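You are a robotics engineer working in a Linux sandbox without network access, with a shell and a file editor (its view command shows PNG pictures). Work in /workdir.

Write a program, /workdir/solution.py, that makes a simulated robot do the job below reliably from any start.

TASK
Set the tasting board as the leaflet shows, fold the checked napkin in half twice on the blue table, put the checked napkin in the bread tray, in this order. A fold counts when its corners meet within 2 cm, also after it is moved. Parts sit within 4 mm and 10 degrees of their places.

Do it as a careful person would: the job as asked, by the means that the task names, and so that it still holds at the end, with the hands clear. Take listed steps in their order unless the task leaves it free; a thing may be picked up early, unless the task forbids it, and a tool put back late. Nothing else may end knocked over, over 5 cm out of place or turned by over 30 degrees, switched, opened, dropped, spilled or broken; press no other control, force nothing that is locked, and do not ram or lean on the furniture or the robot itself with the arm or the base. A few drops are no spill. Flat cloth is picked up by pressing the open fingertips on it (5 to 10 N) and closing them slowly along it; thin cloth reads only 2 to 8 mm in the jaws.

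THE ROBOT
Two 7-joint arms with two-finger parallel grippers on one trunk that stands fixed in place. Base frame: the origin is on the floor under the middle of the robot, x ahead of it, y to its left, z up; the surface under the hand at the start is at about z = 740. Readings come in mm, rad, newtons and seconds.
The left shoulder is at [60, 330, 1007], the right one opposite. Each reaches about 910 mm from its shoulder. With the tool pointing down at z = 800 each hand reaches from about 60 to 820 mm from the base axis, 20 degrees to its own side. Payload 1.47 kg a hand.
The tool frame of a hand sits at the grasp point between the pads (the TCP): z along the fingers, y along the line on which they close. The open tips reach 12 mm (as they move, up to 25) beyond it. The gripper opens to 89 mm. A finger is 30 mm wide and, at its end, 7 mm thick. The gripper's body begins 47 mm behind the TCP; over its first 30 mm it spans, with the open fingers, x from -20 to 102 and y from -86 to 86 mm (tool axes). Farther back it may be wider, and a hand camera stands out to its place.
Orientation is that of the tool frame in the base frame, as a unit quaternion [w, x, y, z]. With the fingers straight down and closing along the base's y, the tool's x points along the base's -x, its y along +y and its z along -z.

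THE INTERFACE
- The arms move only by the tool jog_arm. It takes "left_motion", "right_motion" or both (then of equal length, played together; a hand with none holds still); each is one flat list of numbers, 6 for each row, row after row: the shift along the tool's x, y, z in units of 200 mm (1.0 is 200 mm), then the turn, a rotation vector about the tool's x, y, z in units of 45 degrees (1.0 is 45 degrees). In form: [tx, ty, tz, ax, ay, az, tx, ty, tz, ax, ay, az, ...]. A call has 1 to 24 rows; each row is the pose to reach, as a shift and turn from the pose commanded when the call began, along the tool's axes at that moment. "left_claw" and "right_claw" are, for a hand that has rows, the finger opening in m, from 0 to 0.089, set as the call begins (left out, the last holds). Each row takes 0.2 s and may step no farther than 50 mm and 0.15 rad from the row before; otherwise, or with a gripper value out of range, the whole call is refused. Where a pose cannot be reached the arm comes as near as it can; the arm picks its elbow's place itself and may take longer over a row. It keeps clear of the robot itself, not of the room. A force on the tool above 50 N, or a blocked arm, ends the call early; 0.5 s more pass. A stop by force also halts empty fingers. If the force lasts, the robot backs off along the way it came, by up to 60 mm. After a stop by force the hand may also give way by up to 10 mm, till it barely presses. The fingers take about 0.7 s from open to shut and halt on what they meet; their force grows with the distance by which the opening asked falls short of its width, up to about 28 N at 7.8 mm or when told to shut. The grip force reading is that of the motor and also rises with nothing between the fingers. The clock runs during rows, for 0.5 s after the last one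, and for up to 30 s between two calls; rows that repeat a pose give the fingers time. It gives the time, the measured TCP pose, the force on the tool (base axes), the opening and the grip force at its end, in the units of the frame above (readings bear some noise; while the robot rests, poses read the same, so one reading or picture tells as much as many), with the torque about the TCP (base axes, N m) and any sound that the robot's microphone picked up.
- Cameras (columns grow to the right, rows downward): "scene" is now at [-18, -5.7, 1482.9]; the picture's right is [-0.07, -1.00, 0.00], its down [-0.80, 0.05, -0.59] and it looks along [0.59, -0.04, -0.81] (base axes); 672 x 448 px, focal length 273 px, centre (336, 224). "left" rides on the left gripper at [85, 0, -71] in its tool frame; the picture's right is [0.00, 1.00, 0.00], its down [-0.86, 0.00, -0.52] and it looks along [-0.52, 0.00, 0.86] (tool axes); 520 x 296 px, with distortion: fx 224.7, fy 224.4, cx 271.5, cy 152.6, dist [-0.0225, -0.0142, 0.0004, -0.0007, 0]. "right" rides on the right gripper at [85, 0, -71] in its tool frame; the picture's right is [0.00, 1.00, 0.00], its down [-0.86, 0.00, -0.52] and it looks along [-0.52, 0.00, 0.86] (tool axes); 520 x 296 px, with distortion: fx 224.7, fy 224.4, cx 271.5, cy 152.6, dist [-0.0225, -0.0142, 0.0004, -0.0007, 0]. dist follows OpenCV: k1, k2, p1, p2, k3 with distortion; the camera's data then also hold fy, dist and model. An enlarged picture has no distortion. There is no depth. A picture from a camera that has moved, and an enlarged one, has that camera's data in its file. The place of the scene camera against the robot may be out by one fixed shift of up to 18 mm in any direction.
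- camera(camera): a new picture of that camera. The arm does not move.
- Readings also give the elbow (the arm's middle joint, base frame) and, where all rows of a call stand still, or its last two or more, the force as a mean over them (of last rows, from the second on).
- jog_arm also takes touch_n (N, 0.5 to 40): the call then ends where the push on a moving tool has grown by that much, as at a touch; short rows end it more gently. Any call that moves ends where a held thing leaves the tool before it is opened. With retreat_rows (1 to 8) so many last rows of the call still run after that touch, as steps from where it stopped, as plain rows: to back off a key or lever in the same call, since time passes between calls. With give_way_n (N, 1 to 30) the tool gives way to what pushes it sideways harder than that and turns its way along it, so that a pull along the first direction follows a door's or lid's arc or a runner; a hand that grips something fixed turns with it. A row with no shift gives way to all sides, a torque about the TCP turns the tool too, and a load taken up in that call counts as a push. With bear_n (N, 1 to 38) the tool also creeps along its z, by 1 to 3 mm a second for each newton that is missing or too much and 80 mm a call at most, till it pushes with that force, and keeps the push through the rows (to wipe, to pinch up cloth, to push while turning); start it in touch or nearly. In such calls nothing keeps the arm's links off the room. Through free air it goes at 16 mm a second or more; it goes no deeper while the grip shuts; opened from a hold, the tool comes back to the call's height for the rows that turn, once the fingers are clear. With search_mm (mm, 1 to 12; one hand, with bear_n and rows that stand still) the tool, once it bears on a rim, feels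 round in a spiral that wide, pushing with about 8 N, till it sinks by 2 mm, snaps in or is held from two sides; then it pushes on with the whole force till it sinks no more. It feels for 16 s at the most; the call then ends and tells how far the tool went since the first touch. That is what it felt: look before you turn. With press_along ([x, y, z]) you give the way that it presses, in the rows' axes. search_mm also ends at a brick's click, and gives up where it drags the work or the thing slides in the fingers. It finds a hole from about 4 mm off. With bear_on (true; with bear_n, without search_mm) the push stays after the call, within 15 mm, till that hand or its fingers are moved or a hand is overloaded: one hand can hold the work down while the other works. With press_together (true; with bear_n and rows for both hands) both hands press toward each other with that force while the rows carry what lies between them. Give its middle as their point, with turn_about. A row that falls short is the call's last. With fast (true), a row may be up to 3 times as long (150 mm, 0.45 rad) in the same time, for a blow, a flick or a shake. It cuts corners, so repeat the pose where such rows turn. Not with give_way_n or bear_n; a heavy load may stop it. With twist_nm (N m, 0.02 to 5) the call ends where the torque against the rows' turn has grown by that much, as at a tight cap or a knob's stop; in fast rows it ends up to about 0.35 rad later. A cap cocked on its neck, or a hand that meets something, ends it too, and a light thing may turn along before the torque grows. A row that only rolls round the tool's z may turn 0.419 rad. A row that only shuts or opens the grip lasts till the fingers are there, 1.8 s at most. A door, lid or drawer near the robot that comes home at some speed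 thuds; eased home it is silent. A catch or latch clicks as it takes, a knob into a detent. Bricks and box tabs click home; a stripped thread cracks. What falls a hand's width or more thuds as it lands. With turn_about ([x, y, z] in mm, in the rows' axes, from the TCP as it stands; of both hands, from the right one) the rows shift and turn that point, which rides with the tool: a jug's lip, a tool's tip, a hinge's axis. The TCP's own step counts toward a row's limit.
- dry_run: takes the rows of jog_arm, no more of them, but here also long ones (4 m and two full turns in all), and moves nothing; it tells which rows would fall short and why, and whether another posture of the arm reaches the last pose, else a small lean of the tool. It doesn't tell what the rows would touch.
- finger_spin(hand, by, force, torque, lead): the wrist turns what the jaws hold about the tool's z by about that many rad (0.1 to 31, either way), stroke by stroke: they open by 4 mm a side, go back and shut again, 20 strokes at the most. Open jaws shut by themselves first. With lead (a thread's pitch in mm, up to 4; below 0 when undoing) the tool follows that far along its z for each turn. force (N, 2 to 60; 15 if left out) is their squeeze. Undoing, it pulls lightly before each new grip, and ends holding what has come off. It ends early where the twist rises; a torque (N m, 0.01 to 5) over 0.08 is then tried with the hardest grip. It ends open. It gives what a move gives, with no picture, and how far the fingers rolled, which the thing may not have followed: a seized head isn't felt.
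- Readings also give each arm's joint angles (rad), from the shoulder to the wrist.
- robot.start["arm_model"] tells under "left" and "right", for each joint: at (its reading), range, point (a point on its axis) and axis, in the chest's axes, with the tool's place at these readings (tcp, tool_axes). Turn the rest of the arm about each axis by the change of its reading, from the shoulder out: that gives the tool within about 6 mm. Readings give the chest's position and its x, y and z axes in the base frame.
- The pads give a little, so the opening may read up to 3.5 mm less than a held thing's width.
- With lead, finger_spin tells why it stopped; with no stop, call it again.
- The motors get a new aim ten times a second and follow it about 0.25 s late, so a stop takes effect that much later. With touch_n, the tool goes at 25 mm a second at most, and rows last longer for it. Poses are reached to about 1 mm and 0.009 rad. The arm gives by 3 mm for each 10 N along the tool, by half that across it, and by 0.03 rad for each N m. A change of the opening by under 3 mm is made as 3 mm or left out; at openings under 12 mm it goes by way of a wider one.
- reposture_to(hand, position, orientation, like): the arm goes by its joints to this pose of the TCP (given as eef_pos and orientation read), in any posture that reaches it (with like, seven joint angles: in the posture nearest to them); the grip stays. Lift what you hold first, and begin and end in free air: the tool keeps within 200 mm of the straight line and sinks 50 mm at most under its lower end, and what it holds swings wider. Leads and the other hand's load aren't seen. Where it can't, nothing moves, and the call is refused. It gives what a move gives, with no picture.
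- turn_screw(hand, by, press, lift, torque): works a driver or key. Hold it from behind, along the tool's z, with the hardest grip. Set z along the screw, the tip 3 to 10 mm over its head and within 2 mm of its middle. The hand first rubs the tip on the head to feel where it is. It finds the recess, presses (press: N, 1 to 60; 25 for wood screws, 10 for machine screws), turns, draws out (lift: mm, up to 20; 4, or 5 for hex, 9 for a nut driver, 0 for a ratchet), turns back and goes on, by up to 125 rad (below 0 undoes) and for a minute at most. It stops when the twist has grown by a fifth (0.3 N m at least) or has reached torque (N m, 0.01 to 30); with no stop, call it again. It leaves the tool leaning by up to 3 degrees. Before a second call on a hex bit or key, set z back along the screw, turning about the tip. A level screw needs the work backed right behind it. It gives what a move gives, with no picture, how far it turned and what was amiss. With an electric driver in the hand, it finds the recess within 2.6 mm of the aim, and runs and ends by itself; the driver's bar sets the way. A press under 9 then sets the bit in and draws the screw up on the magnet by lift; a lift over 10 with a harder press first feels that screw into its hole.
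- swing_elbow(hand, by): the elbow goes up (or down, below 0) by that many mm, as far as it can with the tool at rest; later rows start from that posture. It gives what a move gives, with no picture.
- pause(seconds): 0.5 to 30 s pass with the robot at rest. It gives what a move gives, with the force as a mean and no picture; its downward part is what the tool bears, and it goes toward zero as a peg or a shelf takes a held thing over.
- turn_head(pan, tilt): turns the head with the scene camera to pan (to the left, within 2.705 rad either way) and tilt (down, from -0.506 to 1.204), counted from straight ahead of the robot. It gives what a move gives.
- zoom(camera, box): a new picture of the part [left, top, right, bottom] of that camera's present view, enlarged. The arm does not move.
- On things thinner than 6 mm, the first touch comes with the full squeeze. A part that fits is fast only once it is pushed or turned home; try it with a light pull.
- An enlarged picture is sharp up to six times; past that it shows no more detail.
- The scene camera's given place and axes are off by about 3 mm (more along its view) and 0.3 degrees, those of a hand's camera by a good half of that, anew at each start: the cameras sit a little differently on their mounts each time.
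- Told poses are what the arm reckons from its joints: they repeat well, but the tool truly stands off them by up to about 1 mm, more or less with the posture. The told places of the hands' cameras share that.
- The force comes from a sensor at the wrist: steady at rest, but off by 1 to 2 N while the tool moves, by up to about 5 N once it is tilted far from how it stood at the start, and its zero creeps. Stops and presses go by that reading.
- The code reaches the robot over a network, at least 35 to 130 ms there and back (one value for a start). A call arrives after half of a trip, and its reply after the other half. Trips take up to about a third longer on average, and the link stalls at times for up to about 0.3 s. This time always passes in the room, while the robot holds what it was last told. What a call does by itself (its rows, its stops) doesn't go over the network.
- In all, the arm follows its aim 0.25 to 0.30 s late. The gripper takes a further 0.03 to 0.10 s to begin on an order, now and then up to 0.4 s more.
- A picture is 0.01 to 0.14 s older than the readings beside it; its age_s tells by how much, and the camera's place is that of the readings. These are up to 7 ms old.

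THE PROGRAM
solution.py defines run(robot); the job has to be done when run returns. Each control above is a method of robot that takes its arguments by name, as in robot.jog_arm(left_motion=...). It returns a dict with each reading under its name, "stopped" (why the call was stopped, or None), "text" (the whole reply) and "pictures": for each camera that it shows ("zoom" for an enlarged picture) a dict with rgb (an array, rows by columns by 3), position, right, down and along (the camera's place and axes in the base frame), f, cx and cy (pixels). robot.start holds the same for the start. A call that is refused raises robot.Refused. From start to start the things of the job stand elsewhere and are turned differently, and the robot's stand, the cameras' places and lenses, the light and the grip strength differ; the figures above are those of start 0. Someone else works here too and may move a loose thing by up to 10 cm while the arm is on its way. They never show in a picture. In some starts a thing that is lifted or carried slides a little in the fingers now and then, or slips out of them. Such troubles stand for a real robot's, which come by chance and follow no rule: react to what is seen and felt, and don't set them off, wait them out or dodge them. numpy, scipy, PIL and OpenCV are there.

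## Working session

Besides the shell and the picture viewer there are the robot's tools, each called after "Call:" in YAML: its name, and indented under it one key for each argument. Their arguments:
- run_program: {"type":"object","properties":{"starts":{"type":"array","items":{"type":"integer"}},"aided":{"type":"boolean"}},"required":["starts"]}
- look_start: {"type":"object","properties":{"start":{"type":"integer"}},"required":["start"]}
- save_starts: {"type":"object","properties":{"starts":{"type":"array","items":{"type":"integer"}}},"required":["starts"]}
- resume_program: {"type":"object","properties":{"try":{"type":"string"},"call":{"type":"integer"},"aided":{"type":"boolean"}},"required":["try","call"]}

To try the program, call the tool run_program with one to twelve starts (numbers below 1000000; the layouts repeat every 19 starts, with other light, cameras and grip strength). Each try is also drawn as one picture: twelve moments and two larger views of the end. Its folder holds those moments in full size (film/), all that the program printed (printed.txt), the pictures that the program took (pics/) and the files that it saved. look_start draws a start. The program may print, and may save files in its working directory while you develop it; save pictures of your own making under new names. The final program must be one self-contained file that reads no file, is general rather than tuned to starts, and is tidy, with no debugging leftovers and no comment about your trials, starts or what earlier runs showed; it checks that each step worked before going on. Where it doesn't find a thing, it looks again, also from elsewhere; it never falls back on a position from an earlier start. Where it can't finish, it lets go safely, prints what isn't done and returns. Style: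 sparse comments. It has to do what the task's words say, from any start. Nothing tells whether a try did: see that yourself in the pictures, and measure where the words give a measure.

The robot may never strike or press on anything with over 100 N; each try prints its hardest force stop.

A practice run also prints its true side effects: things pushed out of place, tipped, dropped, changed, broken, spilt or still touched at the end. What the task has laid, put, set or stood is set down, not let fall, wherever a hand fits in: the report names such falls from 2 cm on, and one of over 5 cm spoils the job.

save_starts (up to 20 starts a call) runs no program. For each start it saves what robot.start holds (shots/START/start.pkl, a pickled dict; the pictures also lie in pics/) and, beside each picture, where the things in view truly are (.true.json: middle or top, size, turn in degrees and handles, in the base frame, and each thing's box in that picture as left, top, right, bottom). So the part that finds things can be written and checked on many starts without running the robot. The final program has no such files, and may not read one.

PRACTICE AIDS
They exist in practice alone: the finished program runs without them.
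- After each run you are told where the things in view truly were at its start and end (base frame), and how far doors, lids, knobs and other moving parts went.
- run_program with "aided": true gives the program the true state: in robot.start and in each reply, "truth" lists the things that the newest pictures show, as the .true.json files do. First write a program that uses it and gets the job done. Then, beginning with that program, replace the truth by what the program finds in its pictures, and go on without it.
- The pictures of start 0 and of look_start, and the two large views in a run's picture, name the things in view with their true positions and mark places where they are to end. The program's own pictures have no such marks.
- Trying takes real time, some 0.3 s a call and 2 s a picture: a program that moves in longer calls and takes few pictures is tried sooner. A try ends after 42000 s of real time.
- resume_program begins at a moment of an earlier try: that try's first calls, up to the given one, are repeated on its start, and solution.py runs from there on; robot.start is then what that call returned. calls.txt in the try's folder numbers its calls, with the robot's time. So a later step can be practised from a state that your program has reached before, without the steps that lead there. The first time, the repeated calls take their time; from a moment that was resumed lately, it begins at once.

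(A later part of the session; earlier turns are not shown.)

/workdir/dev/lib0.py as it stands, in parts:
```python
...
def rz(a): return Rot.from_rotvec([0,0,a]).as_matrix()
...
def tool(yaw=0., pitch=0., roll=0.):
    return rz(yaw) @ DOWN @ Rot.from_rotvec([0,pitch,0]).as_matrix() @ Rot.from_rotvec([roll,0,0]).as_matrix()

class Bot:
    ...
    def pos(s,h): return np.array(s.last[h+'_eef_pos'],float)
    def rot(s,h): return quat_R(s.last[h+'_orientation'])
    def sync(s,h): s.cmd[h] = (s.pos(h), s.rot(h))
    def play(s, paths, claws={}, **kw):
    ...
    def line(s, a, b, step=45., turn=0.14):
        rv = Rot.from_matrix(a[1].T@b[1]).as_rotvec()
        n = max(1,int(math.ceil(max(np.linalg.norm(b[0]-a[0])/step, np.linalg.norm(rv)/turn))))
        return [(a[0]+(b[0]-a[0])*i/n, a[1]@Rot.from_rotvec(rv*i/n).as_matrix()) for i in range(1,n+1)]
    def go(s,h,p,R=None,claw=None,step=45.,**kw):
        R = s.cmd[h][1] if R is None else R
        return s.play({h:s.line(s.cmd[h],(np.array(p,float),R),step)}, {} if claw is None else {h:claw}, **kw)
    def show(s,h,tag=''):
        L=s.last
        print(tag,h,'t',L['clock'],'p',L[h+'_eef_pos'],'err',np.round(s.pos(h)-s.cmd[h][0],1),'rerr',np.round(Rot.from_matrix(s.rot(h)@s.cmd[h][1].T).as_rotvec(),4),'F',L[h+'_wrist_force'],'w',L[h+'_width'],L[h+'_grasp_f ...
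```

Call:
run_program:
  starts: [0]

```text
start 0: the program ran to its end; ended at 9 s after 10 calls; force stops 0; side effects: none; picture: runs/003_start0/film.png
truly, at the start (base frame, mm): beer tasting board middle [652.0, -414.0, 751.0], turned -76.0 degrees; tasting glass middle [509.0, -237.0, 784.0], turned 14.0 degrees; wheat beer card middle [370.0, -408.0, 770.0], turned -90.0 degrees; tasting glass middle [485.0, -345.0, 784.0], turned -122.0 degrees; pale beer card middle [370.0, -275.0, 770.0], turned -90.0 degrees; tasting glass middle [328.0, -417.0, 784.0], turned -3.0 degrees; amber beer card middle [370.0, -474.0, 770.0], turned -90.0 degrees; tasting glass middle [508.0, -478.0, 784.0], turned 24.0 degrees; hoppy beer card middle [370.0, -342.0, 770.0], turned -90.0 degrees; checked napkin middle [516.0, 5.0, 740.0], its own corners [[325.0, 186.0, 741.0], [338.0, -176.0, 741.0], [698.0, -170.0, 741.0], [685.0, 193.0, 741.0]], 100% lying open; blue table top [645.0, -30.0, 740.0], turned -90.0 degrees; bread tray top [602.0, 366.0, 745.0], turned -98.0 degrees; leaflet middle [867.0, -378.0, 873.0], turned -86.0 degrees
truly, at the end (base frame, mm): beer tasting board middle [652.0, -414.0, 751.0], turned -76.0 degrees; tasting glass middle [509.0, -237.0, 784.0], turned 14.0 degrees; wheat beer card middle [370.0, -408.0, 770.0], turned -90.0 degrees; tasting glass middle [485.0, -345.0, 784.0], turned -122.0 degrees; pale beer card middle [370.0, -275.0, 770.0], turned -90.0 degrees; tasting glass middle [328.0, -417.0, 784.0], turned -3.0 degrees; amber beer card middle [370.0, -474.0, 770.0], turned -90.0 degrees; tasting glass middle [508.0, -478.0, 784.0], turned 24.0 degrees; hoppy beer card middle [370.0, -342.0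, 770.0], turned -90.0 degrees; checked napkin middle [516.0, 5.0, 740.0], its own corners [[325.0, 186.0, 741.0], [338.0, -176.0, 741.0], [698.0, -170.0, 741.0], [685.0, 193.0, 741.0]], 100% lying open; blue table top [645.0, -30.0, 740.0], turned -90.0 degrees; bread tray top [602.0, 366.0, 745.0], turned -98.0 degrees; bread tray middle [602.0, 366.0, 755.0], turned -98.0 degrees
 right t 2.5 p [600.1, -414.4, 961.1] err [ 0.1 -0.4  1.1] rerr [-0.0005  0.0008 -0.0019] F [-0.5, 0.5, 0.1] w 88.8 0.0 q [-0.178, 0.906, 0.143, 0.707, -0.164, 2.075, 3.047] None
clock: 2.5
left_eef_pos: [463.0, 13.1, 996.3]
left_orientation: [0.001, 0.0, 1.0, 0.0]
left_wrist_force: [0.0, 0.0, 0.1]
left_ft_torque: [-0.01, 0.0, 0.0]
left_width: 88.8
left_grasp_force: 0.0
left_joint angles: [0.398, 0.129, 0.286, 1.806, -0.04, 1.21, -2.447]
left_elbow: [135.1, 282.0, 1290.8]
right_eef_pos: [600.1, -414.4, 961.1]
right_orientation: [-0.269, 0.001, 0.963, 0.0]
right_wrist_force: [-0.5, 0.5, 0.1]
right_ft_torque: [-0.05, -0.02, 0.01]
right_width: 88.8
right_grasp_force: 0.0
right_joint angles: [-0.178, 0.906, 0.143, 0.707, -0.164, 2.075, 3.047]
right_elbow: [319.9, -368.9, 1146.9]
right joints allow a turn about the tool's z of: [0.0, -6.283]
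chest position: [0.1, 0.1, 1007.0]
chest axes: [[1.0, 0.0, 0.0], [0.0, 1.0, 0.0], [0.0, 0.0, 1.0]]
head pan, tilt: [-0.066, 0.935]
[]
taken
1.81 times; it has an f, cx and cy of its own
 right t 4.5 p [639.9, -414.0, 879.9] err [-0.1  0.  -0.1] rerr [-0.002   0.0023  0.0002] F [-0.1, 0.1, 0.0] w 88.8 0.0 q [-0.246, 0.648, 0.161, 1.361, -0.124, 1.344, 3.074] None
 right t 6.5 p [399.1, -375.1, 919.3] err [-0.9 -0.1 -0.7] rerr [-0.004 -0.002  0.002] F [-0.2, -0.2, -0.1] w 88.8 0.0 q [-0.283, -0.382, 0.147, 2.559, 0.061, 0.96, 2.96] None
 right t 7.5 p [399.8, -375.2, 999.4] err [-0.2 -0.2 -0.6] rerr [-0.004  0.     0.   ] F [-0.2, -0.1, -0.1] w 88.8 0.1 q [-0.291, -0.459, 0.138, 2.382, 0.061, 1.215, 2.953] None
 left t 9.1 p [399.7, 199.9, 999.6] err [-0.3 -0.1 -0.4] rerr [-0.004 -0.004 -0.002] F [-0.3, -0.1, 0.2] w 88.8 0.1 q [0.262, -0.384, 0.091, 2.325, 0.038, 1.196, -2.812] None
right hand would fall short: row 1 (row 1: joint 2, 7 at its end (1 is at the shoulder); short by 0.0 mm and 0.192 rad; another posture of the arm reaches the last pose)
{'stopped': None, 'right hand would fall short': 'row 1 (row 1: joint 2, 7 at its end (1 is at the shoulder); short by 0.0 mm and 0.192 rad; another posture of the arm reaches the last pose)', 'pictures': {}}
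```

```bash
cd /workdir; cat > dev/mont.py <<'E'
import sys, glob
from PIL import Image, ImageDraw
out=sys.argv[1]; cols=int(sys.argv[2]); sc=float(sys.argv[3]); fs=sys.argv[4:]
ims=[Image.open(f).convert('RGB') for f in fs]
ims=[i.resize((int(i.width*sc),int(i.height*sc)),Image.LANCZOS) for i in ims]
w=max(i.width for i in ims);h=max(i.height for i in ims)
rows=(len(ims)+cols-1)//cols
M=Image.new('RGB',(w*cols,h*rows))
for k,i in enumerate(ims):
    ImageDraw.Draw(i).text((3,3),fs[k].split('/')[-1][:-4],fill=(255,255,0))
    M.paste(i,(w*(k%cols),h*(k//cols)))
M.save(out)
E
ls runs/003_start0/pics; python3 dev/mont.py pics/m.png 2 1 runs/003_start0/pics/00[1-9]*.png; cat runs/003_start0/pics/002*.json
```

```text
000_left.json
000_left.png
000_right.json
000_right.png
000_scene.json
000_scene.png
002_right.json
002_right.png
003_zoom.json
003_zoom.png
005_right.json
005_right.png
008_right.json
008_right.png
{"position": [564.3, -414.6, 1064.2], "right": [0.0005, 1.0, -0.0013], "down": [1.0, -0.0005, -0.0009], "along": [-0.0009, -0.0013, -1.0], "f": 224.7, "cx": 271.5, "cy": 152.6, "fy": 224.4, "dist": [-0.0225, -0.0142, 0.0004, -0.0007, 0], "model": "radial", "age_s": 0.043}
```

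View /workdir/pics/m.png

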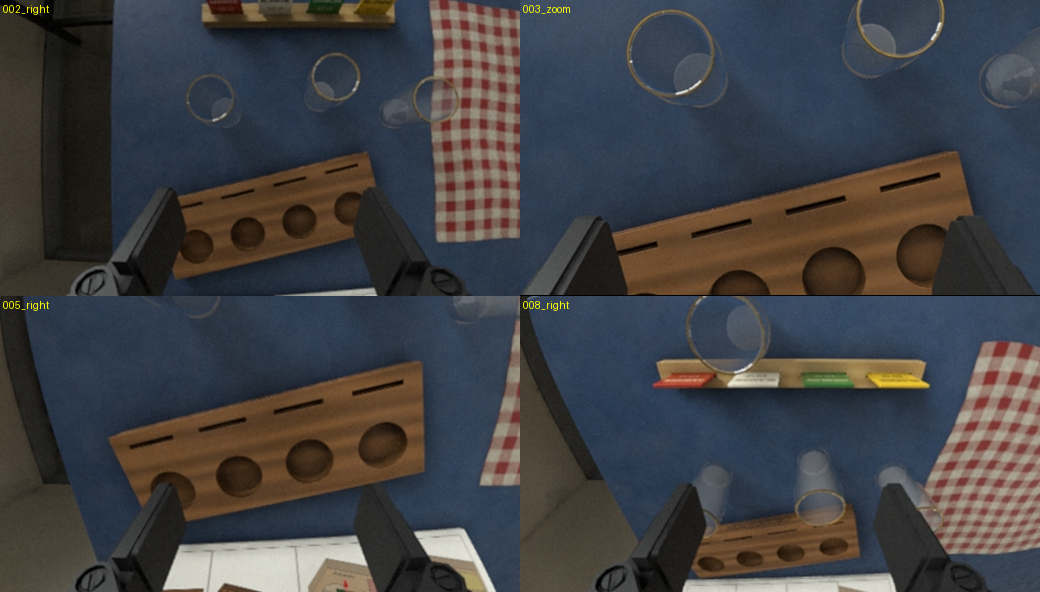

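```bash
cd /workdir; cat dev/lib0.py > solution.py; cat >> solution.py <<'E'
import pickle
def proj(pic,P):
    d=np.array(P,float)-np.array(pic['position'])
    z=d@np.array(pic['along'])
    return np.array([pic['cx']+pic['f']*(d@np.array(pic['right']))/z, pic['cy']+pic.get('fy',pic['f'])*(d@np.array(pic['down']))/z])
def run(robot):
    b=Bot(robot)
    S={}
    def zoom(cam,P,half,name):
        pic=robot.camera(camera=cam)['pictures'][cam]
        u=proj(pic,P); H,W=pic['rgb'].shape[:2]
        box=[int(u[0]-half),int(u[1]-half*H/W),int(u[0]+half),int(u[1]+half*H/W)]
        z=robot.zoom(camera=cam,box=box)['pictures']['zoom']
        S[name]=(z,b.pos('right'),b.rot('right'),b.last['right_width'])
    b.go('left',[400,300,1000],tool(0,0.))
    b.go('right',[480,-300,1100],tool(math.pi/2)); b.show('right')
    b.go('right',[480,-300,1100],tool(math.pi)); b.show('right')
    b.go('right',[480,-30,1200],tool(math.pi,0.45)); b.show('right')
    robot.turn_head(pan=0,tilt=0.5)
    for w in (89,62,50,44,20,3):
        b.play({'right':[b.cmd['right']]*4},{'right':w}); b.show('right')
        zoom('scene',b.pos('right')-b.rot('right')[:,2]*45,64,f'g{w}')
    b.play({'right':[b.cmd['right']]*4},{'right':89})
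    b.go('right',[480,-30,1200],tool(math.pi,0.45)@rz(math.pi/2)); b.show('right')
    zoom('scene',b.pos('right')-b.rot('right')[:,2]*80,100,'side')
    b.go('right',[480,-300,1100],tool(math.pi/2)); b.show('right')
    # board from above, camera over it
    for k,(yaw) in enumerate((math.pi/2+0.244,)):
        R=tool(yaw,0.3)
        c=np.array([645,-414,762.])
        al=R@np.array([-0.52,0,0.86]); 
        p=c-al*230-R@np.array([85,0,-71.])
        b.go('right',p,R); b.show('right')
        ax=rz(math.radians(-76))[:,0]
        for j,t in enumerate((-105,-35,35,105)):
            zoom('right',c+ax*t,80,f'b{j}')
    b.go('right',[480,-300,1000],tool(math.pi))
    R=tool(math.pi,0.0)
    b.go('right',[370,-340,850],R); b.show('right')
    zoom('right',[370,-340,770],120,'rack_back')
    b.go('right',[370,-340,950],R)
    b.go('right',[370,-340,950],tool(math.pi/2))
    b.go('right',[370,-290,850]); b.show('right')
    zoom('right',[370,-300,770],100,'rack_side')
    b.go('right',[370,-290,950]); b.show('right')
    pickle.dump(S,open('S.pkl','wb'))
E
```

```text
(no output)
```

Call:
run_program:
  starts: [0]

```text
start 0: the program crashed; ended at 32 s after 37 calls; force stops 0; side effects: none; picture: runs/004_start0/film.png
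truly, at the start (base frame, mm): beer tasting board middle [652.0, -414.0, 751.0], turned -76.0 degrees; tasting glass middle [509.0, -237.0, 784.0], turned 14.0 degrees; wheat beer card middle [370.0, -408.0, 770.0], turned -90.0 degrees; tasting glass middle [485.0, -345.0, 784.0], turned -122.0 degrees; pale beer card middle [370.0, -275.0, 770.0], turned -90.0 degrees; tasting glass middle [328.0, -417.0, 784.0], turned -3.0 degrees; amber beer card middle [370.0, -474.0, 770.0], turned -90.0 degrees; tasting glass middle [508.0, -478.0, 784.0], turned 24.0 degrees; hoppy beer card middle [370.0, -342.0, 770.0], turned -90.0 degrees; checked napkin middle [516.0, 5.0, 740.0], its own corners [[325.0, 186.0, 741.0], [338.0, -176.0, 741.0], [698.0, -170.0, 741.0], [685.0, 193.0, 741.0]], 100% lying open; blue table top [645.0, -30.0, 740.0], turned -90.0 degrees; bread tray top [602.0, 366.0, 745.0], turned -98.0 degrees; leaflet middle [867.0, -378.0, 873.0], turned -86.0 degrees
truly, at the end (base frame, mm): beer tasting board middle [652.0, -414.0, 751.0], turned -76.0 degrees; tasting glass middle [509.0, -237.0, 784.0], turned 14.0 degrees; wheat beer card middle [370.0, -408.0, 770.0], turned -90.0 degrees; tasting glass middle [485.0, -345.0, 784.0], turned -122.0 degrees; pale beer card middle [370.0, -275.0, 770.0], turned -90.0 degrees; tasting glass middle [328.0, -417.0, 784.0], turned -3.0 degrees; amber beer card middle [370.0, -474.0, 770.0], turned -90.0 degrees; tasting glass middle [508.0, -478.0, 784.0], turned 24.0 degrees; hoppy beer card middle [370.0, -342.0, 770.0], turned -90.0 degrees; checked napkin middle [516.0, 5.0, 740.0], its own corners [[325.0, 186.0, 741.0], [338.0, -176.0, 741.0], [698.0, -170.0, 741.0], [685.0, 193.0, 741.0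]], 100% lying open; blue table top [645.0, -30.0, 740.0], turned -90.0 degrees; bread tray top [602.0, 366.0, 745.0], turned -98.0 degrees; leaflet middle [867.0, -378.0, 873.0], turned -86.0 degrees; bread tray middle [602.0, 366.0, 755.0], turned -98.0 degrees
-30.6, 1200.1] err [ 0.5 -0.6  0.1] rerr [ 0.0028  0.0022 -0.0035] F [0.2, 0.1, -0.3] w 88.8 0.0 q [-0.541, -0.267, 1.087, 1.627, -0.002, 1.258, 0.581] None
 right t 12.9 p [480.1, -30.3, 1200.1] err [ 0.1 -0.3  0.1] rerr [ 0.0024  0.0003 -0.0015] F [-0.1, -0.3, 0.0] w 88.8 0.1 q [-0.538, -0.271, 1.082, 1.63, 0.002, 1.255, 0.578] None
 right t 14.8 p [480.2, -30.3, 1200.1] err [ 0.2 -0.3  0.1] rerr [ 0.0024  0.0003 -0.0015] F [-0.1, -0.2, 0.0] w 62.0 0.1 q [-0.538, -0.271, 1.08, 1.63, 0.002, 1.255, 0.576] None
 right t 16.4 p [480.2, -30.3, 1200.1] err [ 0.2 -0.3  0.1] rerr [ 0.0024  0.0003 -0.0015] F [0.0, -0.2, -0.2] w 50.0 0.1 q [-0.538, -0.271, 1.082, 1.63, 0.002, 1.255, 0.578] None
 right t 17.9 p [480.1, -30.3, 1200.1] err [ 0.1 -0.3  0.1] rerr [ 0.0024  0.0003 -0.0015] F [0.0, -0.3, -0.1] w 44.0 0.0 q [-0.538, -0.271, 1.082, 1.63, 0.002, 1.255, 0.578] None
 right t 19.6 p [480.2, -30.3, 1200.1] err [ 0.2 -0.3  0.1] rerr [ 0.0024  0.0003 -0.0015] F [0.0, -0.2, 0.1] w 20.0 0.1 q [-0.538, -0.271, 1.082, 1.63, 0.002, 1.255, 0.578] None
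 right t 21.3 p [480.1, -30.3, 1200.1] err [ 0.1 -0.3  0.1] rerr [ 0.0024  0.0003 -0.0015] F [-0.1, -0.1, -0.1] w 2.0 0.0 q [-0.538, -0.271, 1.082, 1.63, 0.002, 1.255, 0.578] None
 right t 26.5 p [480.4, -30.7, 1199.3] err [ 0.4 -0.7 -0.7] rerr [0.0011 0.0009 0.0017] F [-0.4, 0.0, 0.1] w 88.8 0.2 q [-0.853, -0.524, 1.169, 1.621, 0.335, 1.299, 1.92] None
 right t 28.5 p [479.6, -300.4, 1099.6] err [-0.4 -0.4 -0.4] rerr [ 0.0042 -0.0014  0.0028] F [-0.3, 0.5, 0.0] w 88.8 0.1 q [-0.855, -0.29, 0.78, 1.862, 0.208, 1.487, 1.456] None
 right t 31.3 p [643.5, -409.7, 894.4] err [-0.4  0.   1. ] rerr [-0.0021  0.0009  0.0011] F [-0.1, 0.1, 0.0] w 88.8 0.0 q [-0.658, 0.527, 0.747, 1.723, -0.749, 1.075, 1.719] None
Traceback (most recent call last):
  File "solution.py", line 81, in run
    zoom('right',c+ax*t,80,f'b{j}')
    ~~~~^^^^^^^^^^^^^^^^^^^^^^^^^^^
  File "solution.py", line 58, in zoom
    z=robot.zoom(camera=cam,box=box)['pictures']['zoom']
      ~~~~~~~~~~^^^^^^^^^^^^^^^^^^^^
Refused: -4 is not a number from 0 to 296
```

```bash
cd /workdir; python3 - <<'E'
s=open('solution.py').read()
s=s.replace("        z=robot.zoom(camera=cam,box=box)","        box=[max(0,box[0]),max(0,box[1]),min(W,box[2]),min(H,box[3])]\n        z=robot.zoom(camera=cam,box=box)")
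s=s.replace("; b.show('right')","")
s=s.replace("p=c-al*230","p=c-al*270")
open('solution.py','w').write(s)
E
```

```text
(no output)
```

Call:
run_program:
  starts: [0]

```text
start 0: the program ran to its end; ended at 42 s after 47 calls; force stops 0; side effects: none; picture: runs/005_start0/film.png
truly, at the start (base frame, mm): beer tasting board middle [652.0, -414.0, 751.0], turned -76.0 degrees; tasting glass middle [509.0, -237.0, 784.0], turned 14.0 degrees; wheat beer card middle [370.0, -408.0, 770.0], turned -90.0 degrees; tasting glass middle [485.0, -345.0, 784.0], turned -122.0 degrees; pale beer card middle [370.0, -275.0, 770.0], turned -90.0 degrees; tasting glass middle [328.0, -417.0, 784.0], turned -3.0 degrees; amber beer card middle [370.0, -474.0, 770.0], turned -90.0 degrees; tasting glass middle [508.0, -478.0, 784.0], turned 24.0 degrees; hoppy beer card middle [370.0, -342.0, 770.0], turned -90.0 degrees; checked napkin middle [516.0, 5.0, 740.0], its own corners [[325.0, 186.0, 741.0], [338.0, -176.0, 741.0], [698.0, -170.0, 741.0], [685.0, 193.0, 741.0]], 100% lying open; blue table top [645.0, -30.0, 740.0], turned -90.0 degrees; bread tray top [602.0, 366.0, 745.0], turned -98.0 degrees; leaflet middle [867.0, -378.0, 873.0], turned -86.0 degrees
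truly, at the end (base frame, mm): beer tasting board middle [652.0, -414.0, 751.0], turned -76.0 degrees; tasting glass middle [509.0, -237.0, 784.0], turned 14.0 degrees; wheat beer card middle [370.0, -408.0, 770.0], turned -90.0 degrees; tasting glass middle [485.0, -345.0, 784.0], turned -122.0 degrees; pale beer card middle [370.0, -275.0, 770.0], turned -90.0 degrees; tasting glass middle [328.0, -417.0, 784.0], turned -3.0 degrees; tasting glass middle [508.0, -478.0, 784.0], turned 24.0 degrees; hoppy beer card middle [370.0, -342.0, 770.0], turned -90.0 degrees; checked napkin middle [516.0, 5.0, 740.0], its own corners [[325.0, 186.0, 741.0], [338.0, -176.0, 741.0], [698.0, -170.0, 741.0], [685.0, 193.0, 741.0]], 100% lying open; blue table top [645.0, -30.0, 740.0], turned -90.0 degrees; bread tray top [602.0, 366.0, 745.0], turned -98.0 degrees; bread tray middle [602.0, 366.0, 755.0], turned -98.0 degrees
```

```bash
cd /workdir; cat > dev/viz.py <<'E'
import numpy as np, cv2
def proj(pic,P):
    d=np.array(P,float)-np.array(pic['position'])
    z=d@np.array(pic['along'])
    x=(d@np.array(pic['right']))/z; y=(d@np.array(pic['down']))/z
    if pic.get('dist') is not None:
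        k1,k2,p1,p2,k3=pic['dist']; r2=x*x+y*y; f=1+k1*r2+k2*r2*r2+k3*r2**3
        x,y=x*f+2*p1*x*y+p2*(r2+2*x*x), y*f+p1*(r2+2*y*y)+2*p2*x*y
    return np.stack([pic['cx']+pic['f']*x, pic['cy']+pic.get('fy',pic['f'])*y],-1)
def rect(pic,o,u,v,ur,vr,s,grid=10,gain=1.):
    a=np.arange(ur[0],ur[1],1/s); b=np.arange(vr[0],vr[1],1/s)
    P=np.array(o,float)+a[None,:,None]*np.array(u)+b[:,None,None]*np.array(v)
    m=proj(pic,P).astype(np.float32)-0.5
    im=cv2.remap(np.ascontiguousarray(pic['rgb']),m[...,0],m[...,1],cv2.INTER_LINEAR)
    im=np.clip(im.astype(float)*gain,0,255).astype(np.uint8)
    if grid:
        ov=im.copy()
        for g in range(int(np.ceil(ur[0]/grid))*grid,int(ur[1])+1,grid):
            x=int(round((g-ur[0])*s)); cv2.line(ov,(x,0),(x,im.shape[0]),(0,255,0) if g%(5*grid) else (255,255,0),1)
        for g in range(int(np.ceil(vr[0]/grid))*grid,int(vr[1])+1,grid):
            y=int(round((g-vr[0])*s)); cv2.line(ov,(0,y),(im.shape[1],y),(0,255,0) if g%(5*grid) else (255,255,0),1)
        im=cv2.addWeighted(im,0.75,ov,0.25,0)
    return im
def save(f,im): cv2.imwrite(f,im[...,::-1])
E
python3 - <<'E'
import sys; sys.path.insert(0,'dev')
from viz import *
import pickle,glob
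S=pickle.load(open(glob.glob('runs/005_start0/**/S.pkl',recursive=True)[0],'rb'))
ims=[]
for w in (89,62,50,44,20,3):
    pic,p,R,ww=S[f'g{w}']
    ims.append(rect(pic,p,R[:,1],R[:,2],(-100,100),(-100,40),2.2,gain=1.3))
save('pics/m.png',np.vstack([np.hstack(ims[:3]),np.hstack(ims[3:])]))
pic,p,R,ww=S['side']
save('pics/m2.png',rect(pic,p,R[:,0],R[:,2],(-100,150),(-200,40),2,gain=1.3))
E
```

```text
(no output)
```

View /workdir/pics/m.png

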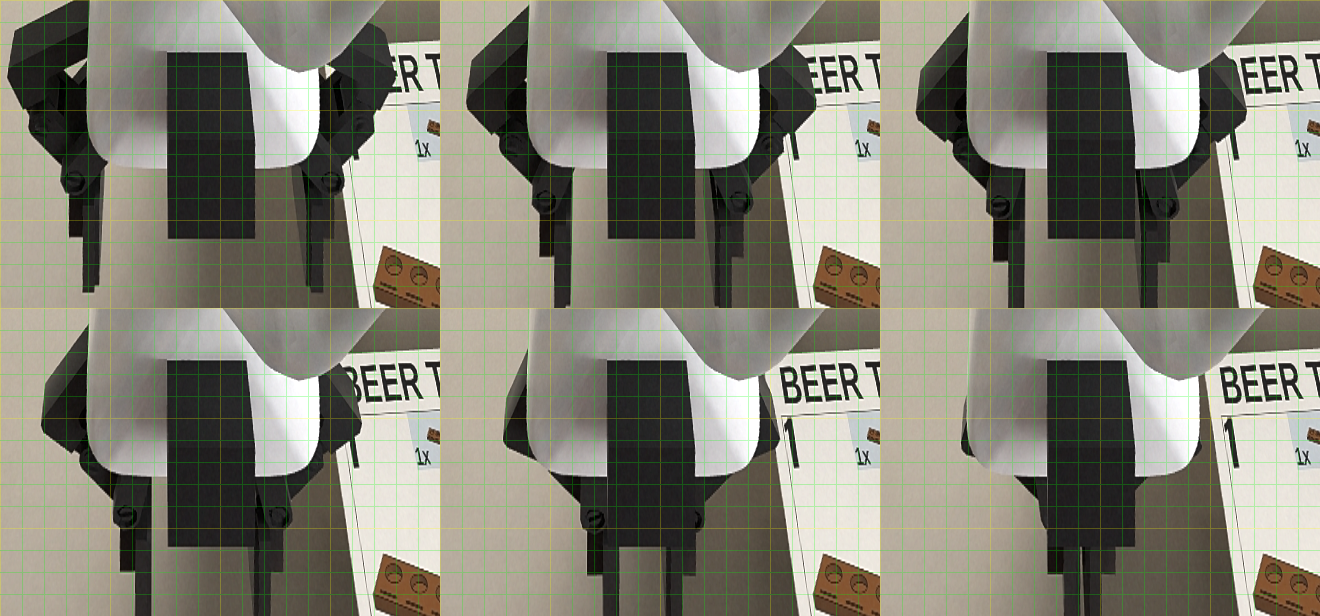

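View /workdir/pics/m2.png

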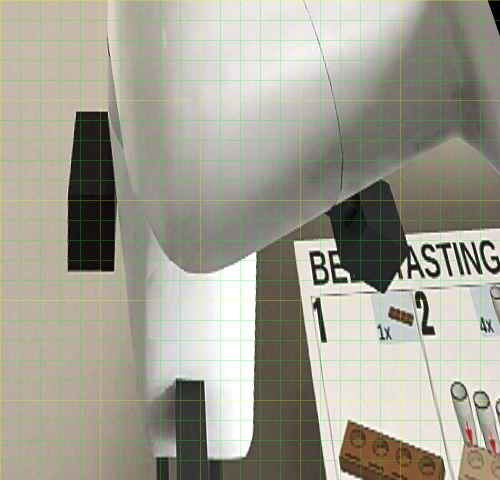

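```bash
cd /workdir; python3 - <<'E'
import sys; sys.path.insert(0,'dev')
from viz import *
import pickle,glob
S=pickle.load(open(glob.glob('runs/005_start0/**/S.pkl',recursive=True)[0],'rb'))
a=np.radians(-76); u=np.array([np.cos(a),np.sin(a),0]); v=np.array([np.sin(a),-np.cos(a),0])
ims=[]
for j,t in enumerate((-105,-35,35,105)):
    pic,p,R,ww=S[f'b{j}']
    ims.append(rect(pic,[652,-414,762],u,v,(t-50,t+50),(-60,60),3.3,gain=1.8))
top=np.hstack(ims)
bot=np.hstack([S['rack_back'][0]['rgb'],S['rack_side'][0]['rgb']])
bot=np.pad(bot,((0,0),(0,top.shape[1]-bot.shape[1]),(0,0)))
save('pics/m.png',np.vstack([top,bot]))
E
```

```text
(no output)
```

View /workdir/pics/m.png

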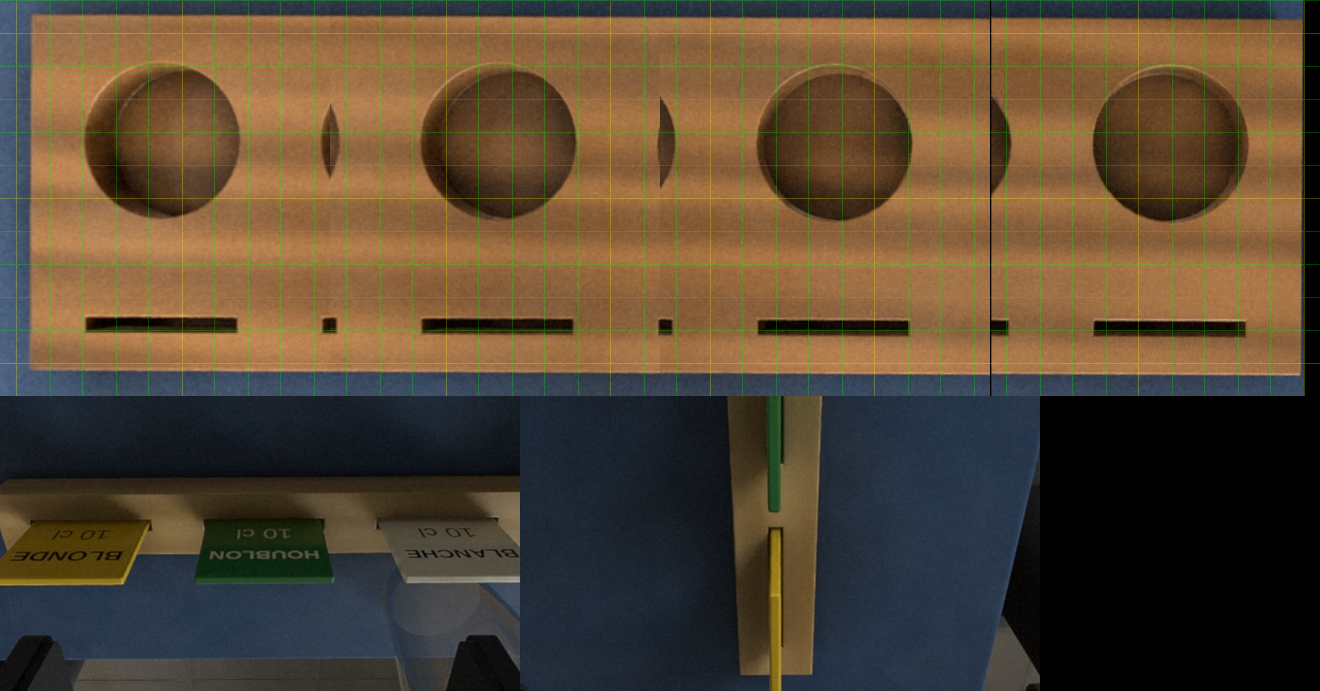

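```bash
cd /workdir; cat >> dev/lib0.py <<'E'

def proj(pic,P):
    d=np.array(P,float)-np.array(pic['position'])
    z=d@np.array(pic['along'])
    return np.array([pic['cx']+pic['f']*(d@np.array(pic['right']))/z, pic['cy']+pic.get('fy',pic['f'])*(d@np.array(pic['down']))/z])
def snap(b,P,half,cam='scene'):
    if cam!='scene' or not hasattr(b,'scene'):
        pic=b.r.camera(camera=cam)['pictures'][cam]
        if cam=='scene': b.scene=pic
    else: pic=b.scene
    u=proj(pic,P); H,W=pic['rgb'].shape[:2]
    box=[int(u[0]-half),int(u[1]-half*H/W),int(u[0]+half),int(u[1]+half*H/W)]
    box=[max(0,box[0]),max(0,box[1]),min(W,box[2]),min(H,box[3])]
    r=b.r.zoom(camera=cam,box=box)
    return r
def napkin(r):
    for t in r.get('truth',[]):
        if t['name']=='checked napkin': return t
def hold(b,hs,n,claw=None,**kw):
    return b.play({h:[b.cmd[h]]*n for h in hs},{} if claw is None else {h:claw for h in hs},**kw)
def brief(b,h,tag=''):
    L=b.last
    print(tag,'t',L['clock'],'p',L[h+'_eef_pos'],'cmd',np.round(b.cmd[h][0],1),'F',L[h+'_wrist_force'],'w',L[h+'_width'],L[h+'_grasp_force'],L['stopped'] or '')
E
cat dev/lib0.py > solution.py; cat >> solution.py <<'E'
import time
def run(robot):
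    b=Bot(robot); h='left'
    b.go('right',[400,-380,1050],tool(math.pi/2))
    b.go(h,[400,300,900],tool(-math.pi/2))
    b.go(h,[380,290,800],tool(-math.pi/2))
    for w in (89,70,60,50,40,30,20,10,0):
        b.go(h,[380,290,772],claw=w); hold(b,[h],2)
        b.go(h,[380,290,740],touch_n=3); brief(b,h,f'touch {w}')
        hold(b,[h],2);brief(b,h,f'   rest')
    b.go(h,[380,290,800],claw=50)
    b.go(h,[355,160,800])
    b.go(h,[355,160,772])
    b.go(h,[355,160,740],touch_n=3); brief(b,h)
    r=hold(b,[h],6,bear_n=7); brief(b,h); print(r['text']); b.sync(h)
    snap(b,[355,160,750],56)
    for w in (40,30,20,10,0):
        hold(b,[h],2,claw=w,bear_n=7); brief(b,h); b.sync(h)
    snap(b,[355,160,750],56)
    b.go(h,[365,160,800]); brief(b,h)
    snap(b,[355,160,750],56)
    b.go(h,[450,160,900]); brief(b,h)
    print(napkin(snap(b,[450,100,800],110)))
    b.go(h,[600,100,820],step=20); brief(b,h)
    print(napkin(snap(b,[500,100,800],110)))
    b.go(h,[630,80,775],step=20); brief(b,h)
    hold(b,[h],4,claw=50)
    b.go(h,[630,80,875],step=20); brief(b,h)
    print(napkin(snap(b,[500,100,800],110)))
E
```

```text
(no output)
```

Call:
run_program:
  starts: [0]
  aided: true

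```text
start 0: the program ran to its end; ended at 75 s after 62 calls; force stops 0; side effects: none; picture: runs/006_start0/film.png
truly, at the start (base frame, mm): beer tasting board middle [652.0, -414.0, 751.0], turned -76.0 degrees; tasting glass middle [509.0, -237.0, 784.0], turned 14.0 degrees; wheat beer card middle [370.0, -408.0, 770.0], turned -90.0 degrees; tasting glass middle [485.0, -345.0, 784.0], turned -122.0 degrees; pale beer card middle [370.0, -275.0, 770.0], turned -90.0 degrees; tasting glass middle [328.0, -417.0, 784.0], turned -3.0 degrees; amber beer card middle [370.0, -474.0, 770.0], turned -90.0 degrees; tasting glass middle [508.0, -478.0, 784.0], turned 24.0 degrees; hoppy beer card middle [370.0, -342.0, 770.0], turned -90.0 degrees; checked napkin middle [516.0, 5.0, 740.0], its own corners [[325.0, 186.0, 741.0], [338.0, -176.0, 741.0], [698.0, -170.0, 741.0], [685.0, 193.0, 741.0]], 100% lying open; blue table top [645.0, -30.0, 740.0], turned -90.0 degrees; bread tray top [602.0, 366.0, 745.0], turned -98.0 degrees; leaflet middle [867.0, -378.0, 873.0], turned -86.0 degrees
truly, at the end (base frame, mm): beer tasting board middle [652.0, -414.0, 751.0], turned -76.0 degrees; tasting glass middle [509.0, -237.0, 784.0], turned 14.0 degrees; wheat beer card middle [370.0, -408.0, 770.0], turned -90.0 degrees; tasting glass middle [485.0, -345.0, 784.0], turned -122.0 degrees; pale beer card middle [370.0, -275.0, 770.0], turned -90.0 degrees; tasting glass middle [328.0, -417.0, 784.0], turned -3.0 degrees; amber beer card middle [370.0, -474.0, 770.0], turned -90.0 degrees; tasting glass middle [508.0, -478.0, 784.0], turned 24.0 degrees; hoppy beer card middle [370.0, -342.0, 770.0], turned -90.0 degrees; checked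 napkin middle [516.0, 5.0, 740.0], its own corners [[325.0, 186.0, 741.0], [338.0, -176.0, 741.0], [698.0, -170.0, 741.0], [685.0, 193.0, 741.0]], 100% lying open; blue table top [645.0, -30.0, 740.0], turned -90.0 degrees; bread tray top [602.0, 366.0, 745.0], turned -98.0 degrees; bread tray middle [602.0, 366.0, 755.0], turned -98.0 degrees
orque: [-0.01, 0.0, 0.0]
left_width: 50.5
left_grasp_force: 0.2
left_joint angles: [2.429, -1.738, -1.189, 2.204, -1.475, 1.988, -2.902]
left_elbow: [312.8, 484.1, 977.0]
right_eef_pos: [400.1, -380.1, 1050.1]
right_orientation: [0.0, -0.705, 0.709, -0.002]
right_wrist_force: [-0.3, 0.4, 0.0]
right_mean force: [-0.32, 0.3, -0.08]
right_ft_torque: [-0.05, -0.03, 0.0]
right_width: 88.8
right_grasp_force: 0.1
right_joint angles: [-0.71, -0.527, 0.443, 2.241, 0.218, 1.382, 1.213]
right_elbow: [-6.1, -243.0, 1284.1]
left joints allow a turn about the tool's z of: [0.0, -5.934]
chest position: [0.1, 0.1, 1007.0]
chest axes: [[1.0, 0.0, 0.0], [0.0, 1.0, 0.0], [0.0, 0.0, 1.0]]
head pan, tilt: [-0.066, 0.935]
 t 60.6 p [423.8, 107.2, 867.5] cmd [423.8 107.1 871.7] F [0.0, 0.1, 0.0] w 40.5 0.1 
 t 61.8 p [423.6, 107.7, 862.9] cmd [423.8 107.2 867.5] F [-0.1, 0.0, -0.3] w 30.5 0.1 
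 t 62.9 p [423.6, 107.4, 858.6] cmd [423.6 107.7 862.9] F [0.1, 0.0, 0.0] w 20.5 0.1 
 t 64.1 p [424.0, 107.6, 854.2] cmd [423.6 107.4 858.6] F [-0.1, -0.1, 0.0] w 10.5 0.0 
 t 65.3 p [423.9, 107.6, 849.9] cmd [424.  107.6 854.2] F [0.0, -0.1, -0.1] w 0.0 20.0 
 t 67.3 p [365.6, 158.8, 800.2] cmd [365. 160. 800.] F [0.1, -0.1, -0.1] w 0.0 20.9 
 t 68.7 p [450.1, 159.2, 900.7] cmd [450. 160. 900.] F [0.0, -0.1, -0.1] w 0.0 21.0 
{'name': 'checked napkin', 'centre': [516.0, 5.0, 740.0], 'corners': [[325.0, 186.0, 741.0], [338.0, -176.0, 741.0], [698.0, -170.0, 741.0], [685.0, 193.0, 741.0]], 'top_z': 743.0, 'own_corners': [[325.0, 186.0, 741.0], [338.0, -176.0, 741.0], [698.0, -170.0, 741.0], [685.0, 193.0, 741.0]], 'lies_open': 1.0}
 t 70.4 p [473.0, 150.7, 887.6] cmd [600. 100. 820.] F [-0.1, 0.0, -0.1] w 0.0 21.0 
{'name': 'checked napkin', 'centre': [516.0, 5.0, 740.0], 'corners': [[325.0, 186.0, 741.0], [338.0, -176.0, 741.0], [698.0, -170.0, 741.0], [685.0, 193.0, 741.0]], 'top_z': 743.0, 'own_corners': [[325.0, 186.0, 741.0], [338.0, -176.0, 741.0], [698.0, -170.0, 741.0], [685.0, 193.0, 741.0]], 'lies_open': 1.0}
 t 71.3 p [476.4, 147.8, 878.8] cmd [630.  80. 775.] F [-0.2, -0.1, 0.1] w 0.0 20.6 
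 t 74.6 p [476.9, 147.0, 979.6] cmd [630.  80. 875.] F [0.1, 0.1, -0.2] w 50.0 0.1 
{'name': 'checked napkin', 'centre': [516.0, 5.0, 740.0], 'corners': [[325.0, 186.0, 741.0], [338.0, -176.0, 741.0], [698.0, -170.0, 741.0], [685.0, 193.0, 741.0]], 'top_z': 743.0, 'own_corners': [[325.0, 186.0, 741.0], [338.0, -176.0, 741.0], [698.0, -170.0, 741.0], [685.0, 193.0, 741.0]], 'lies_open': 1.0}
```

```bash
cd /workdir; R=$(ls -d runs/* | tail -1); head -22 $R/printed.txt; python3 dev/mont.py pics/m.png 3 0.66 $R/pics/*zoom.png
```

```text
touch 89 t 11.2 p [406.0, 237.6, 890.5] cmd [380. 290. 740.] F [0.1, 0.0, 0.0] w 88.8 0.0 
   rest t 12.2 p [406.0, 237.5, 890.5] cmd [380. 290. 740.] F [0.2, 0.0, 0.0] w 88.8 0.1 
touch 70 t 16.3 p [405.6, 237.5, 891.4] cmd [380. 290. 740.] F [0.4, -0.1, 0.1] w 70.0 0.0 
   rest t 17.3 p [405.4, 237.6, 890.9] cmd [380. 290. 740.] F [0.0, -0.1, 0.1] w 70.0 0.1 
touch 60 t 21.6 p [405.4, 237.2, 891.0] cmd [380. 290. 740.] F [0.1, 0.1, -0.1] w 60.0 0.0 
   rest t 22.5 p [405.5, 237.4, 891.0] cmd [380. 290. 740.] F [0.1, 0.1, 0.0] w 60.0 0.2 
touch 50 t 26.1 p [405.2, 237.4, 891.1] cmd [380. 290. 740.] F [0.2, 0.0, 0.1] w 50.0 0.0 
   rest t 27.1 p [405.3, 237.4, 891.2] cmd [380. 290. 740.] F [0.1, 0.1, 0.0] w 50.0 0.1 
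touch 40 t 31.2 p [405.9, 237.1, 890.4] cmd [380. 290. 740.] F [0.2, -0.1, 0.0] w 40.0 0.0 
   rest t 32.2 p [406.0, 237.2, 890.5] cmd [380. 290. 740.] F [0.0, 0.0, -0.1] w 40.0 0.0 
touch 30 t 36.3 p [405.6, 237.5, 890.8] cmd [380. 290. 740.] F [0.0, -0.1, 0.1] w 30.0 0.1 
   rest t 37.3 p [405.7, 237.5, 891.1] cmd [380. 290. 740.] F [0.1, -0.1, 0.1] w 30.0 0.1 
touch 20 t 40.9 p [405.7, 237.4, 891.2] cmd [380. 290. 740.] F [-0.1, -0.1, 0.0] w 20.0 0.1 
   rest t 41.8 p [405.8, 237.4, 891.2] cmd [380. 290. 740.] F [0.0, -0.1, 0.0] w 20.0 0.2 
touch 10 t 45.9 p [405.4, 237.5, 891.1] cmd [380. 290. 740.] F [-0.2, 0.1, -0.1] w 10.0 0.1 
   rest t 46.9 p [405.3, 237.7, 891.1] cmd [380. 290. 740.] F [0.1, -0.1, 0.0] w 10.0 0.0 
touch 0 t 51.0 p [405.3, 237.5, 891.2] cmd [380. 290. 740.] F [0.0, -0.1, 0.1] w 0.0 22.7 
   rest t 52.0 p [405.4, 237.5, 891.3] cmd [380. 290. 740.] F [0.1, -0.1, 0.0] w 0.0 22.8 
 t 57.5 p [424.2, 107.0, 889.4] cmd [355. 160. 740.] F [0.1, -0.2, 0.0] w 50.5 0.1 
 t 59.3 p [423.8, 107.1, 871.7] cmd [355. 160. 740.] F [0.1, 0.1, 0.1] w 50.5 0.2 
clock: 59.3
left_eef_pos: [423.8, 107.1, 871.7]
```

View /workdir/pics/m.png

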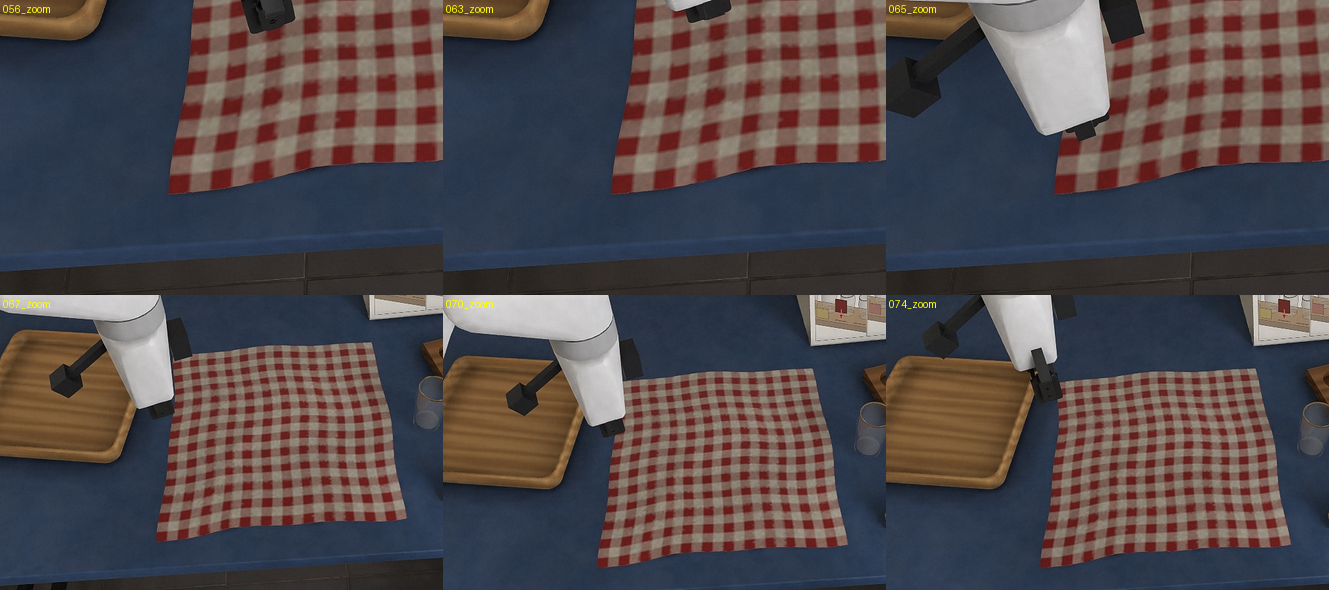

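```bash
cd /workdir; cat > dev/lib1.py <<'E'
import math
import numpy as np
import cv2
from scipy.spatial.transform import Rotation as Rot
PI=math.pi
def quat_R(q): return Rot.from_quat([q[1], q[2], q[3], q[0]]).as_matrix()
def rz(a): return Rot.from_rotvec([0,0,a]).as_matrix()
DOWN = np.array([[-1.,0,0],[0,1,0],[0,0,-1]])
def unit(v): v=np.array(v,float); return v/np.linalg.norm(v)
# pose = x,y,z,yaw,lean_x,lean_y ; lean = direction in which the fingertips swing, rad
def pose(p,yaw,lean=(0,0)): return np.array([p[0],p[1],p[2],yaw,lean[0],lean[1]],float)
def axes(P): return Rot.from_rotvec([P[5],-P[4],0]).as_matrix()@rz(P[3])@DOWN
def to_pose(p,R,near):
    z=R[:,2]; t=math.acos(np.clip(-z[2],-1,1)); n=math.hypot(z[0],z[1])
    l=z[:2]*(t/n) if n>1e-9 else np.zeros(2)
    Y=Rot.from_rotvec([l[1],-l[0],0]).as_matrix().T@R@DOWN
    y=math.atan2(Y[1,0],Y[0,0])
    return pose(p,near+(y-near+PI)%(2*PI)-PI,l)
class Bot:
    def __init__(s, robot):
        s.r = robot; s.last = robot.start; s.cmd = {}
        for h in ('left','right'):
            q7=s.last[h+'_joint angles'][6]
            s.cmd[h]=to_pose(s.pos(h),s.rot(h),PI+(q7 if h=='left' else -q7))
    def pos(s,h): return np.array(s.last[h+'_eef_pos'],float)
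    def rot(s,h): return quat_R(s.last[h+'_orientation'])
    def force(s,h): return np.array(s.last[h+'_wrist_force'],float)
    def sync(s,h): s.cmd[h] = to_pose(s.pos(h), s.rot(h), s.cmd[h][3])
    def play(s, paths, claws={}, **kw):
        n = max(len(p) for p in paths.values())
        paths = {h: list(p)+[p[-1]]*(n-len(p)) for h,p in paths.items()}
        for k in range(0,n,24):
            a = dict(kw)
            for h,p in paths.items():
                p0,R0 = s.cmd[h][:3],axes(s.cmd[h]); rows=[]
                for P in p[k:k+24]:
                    rows += list(R0.T@(P[:3]-p0)/200)+list(Rot.from_matrix(R0.T@axes(P)).as_rotvec()/(PI/4))
                a[h+'_motion']=[float(v) for v in rows]
                if h in claws: a[h+'_claw']=claws[h]/1000
            s.last = s.r.jog_arm(**a)
            for h,p in paths.items():
                s.cmd[h]=p[k:k+24][-1].copy()
                e=np.linalg.norm(s.pos(h)-s.cmd[h][:3])
                if s.last['stopped'] or 'bear_n' in kw: s.sync(h)
                elif e>6:
                    print('SHORT',h,s.cmd[h].round(2),s.pos(h),s.last[h+'_joint angles']); s.sync(h)
            if s.last['stopped']: break
        return s.last
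    def steps(s,a,b,step=45.,turn=0.14):
        return max(1,int(math.ceil(max(np.linalg.norm(b[:3]-a[:3])/step,(abs(b[3]-a[3])+np.linalg.norm(b[4:]-a[4:]))/turn))))
    def move(s,goals,claws={},step=45.,**kw):
        n=max(s.steps(s.cmd[h],g,step) for h,g in goals.items())
        return s.play({h:[s.cmd[h]+(g-s.cmd[h])*i/n for i in range(1,n+1)] for h,g in goals.items()},claws,**kw)
    def go(s,h,p,yaw=None,lean=None,claw=None,step=45.,**kw):
        c=s.cmd[h]
        g=pose(p,c[3] if yaw is None else yaw,c[4:] if lean is None else lean)
        return s.move({h:g},{} if claw is None else {h:claw},step,**kw)

def proj(pic,P):
    d=np.array(P,float)-np.array(pic['position'])
    z=d@np.array(pic['along'])
    return np.array([pic['cx']+pic['f']*(d@np.array(pic['right']))/z, pic['cy']+pic.get('fy',pic['f'])*(d@np.array(pic['down']))/z])
def snap(b,P,half,cam='scene'):
    if cam!='scene' or not hasattr(b,'scene'):
        pic=b.r.camera(camera=cam)['pictures'][cam]
        if cam=='scene': b.scene=pic
    else: pic=b.scene
    u=proj(pic,P); H,W=pic['rgb'].shape[:2]
    box=[int(u[0]-half),int(u[1]-half*H/W),int(u[0]+half),int(u[1]+half*H/W)]
    box=[max(0,box[0]),max(0,box[1]),min(W,box[2]),min(H,box[3])]
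    r=b.r.zoom(camera=cam,box=box)
    return r
def napkin(r):
    for t in r.get('truth',[]):
        if t['name']=='checked napkin': return t
def corners(r):
    t=napkin(r)
    if t: print('  corners',[[int(v) for v in c] for c in t['own_corners']],'top',t['top_z'],'open',t['lies_open']); return np.array(t['own_corners'])
def hold(b,hs,n,claw=None,**kw):
    return b.play({h:[b.cmd[h]]*n for h in hs},{} if claw is None else {h:claw for h in hs},**kw)
def brief(b,h,tag=''):
    L=b.last
    print(tag,h[0],'t',L['clock'],'p',L[h+'_eef_pos'],'F',L[h+'_wrist_force'],'w',L[h+'_width'],L[h+'_grasp_force'],L['stopped'] or '')
E
cat dev/lib1.py > solution.py; cat >> solution.py <<'E'
def run(robot):
    b=Bot(robot); h='left'
    b.go('right',[400,-380,1050],PI/2)
    b.go(h,[400,300,900],PI*1.5)
    b.go(h,[380,290,800])
    for w in (89,70,60,50,40,30,20,10,0):
        b.go(h,[380,290,772],claw=w); hold(b,[h],2)
        b.go(h,[380,290,740],touch_n=3)
        hold(b,[h],2);brief(b,h,f'{w}')
    b.go(h,[380,290,800],claw=50)
    b.go(h,[355,160,800])
    b.go(h,[355,160,772])
    b.go(h,[355,160,740],touch_n=3); brief(b,h)
    r=hold(b,[h],6,bear_n=7); brief(b,h)
    snap(b,[355,160,750],56)
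    for w in (40,30,20,10,0):
        hold(b,[h],2,claw=w,bear_n=7); brief(b,h)
    snap(b,[355,160,750],56)
    b.go(h,[365,160,800]); brief(b,h)
    snap(b,[355,160,750],56)
    b.go(h,[450,160,900]); brief(b,h)
    corners(snap(b,[450,100,800],110))
    b.go(h,[600,100,820],step=20); brief(b,h)
    corners(snap(b,[500,100,800],110))
    b.go(h,[630,80,775],step=20); brief(b,h)
    hold(b,[h],4,claw=50)
    b.go(h,[630,80,875],step=20); brief(b,h)
    corners(snap(b,[500,100,800],110))
    import sys; sys.stdout.flush()
E
```

```text
(no output)
```

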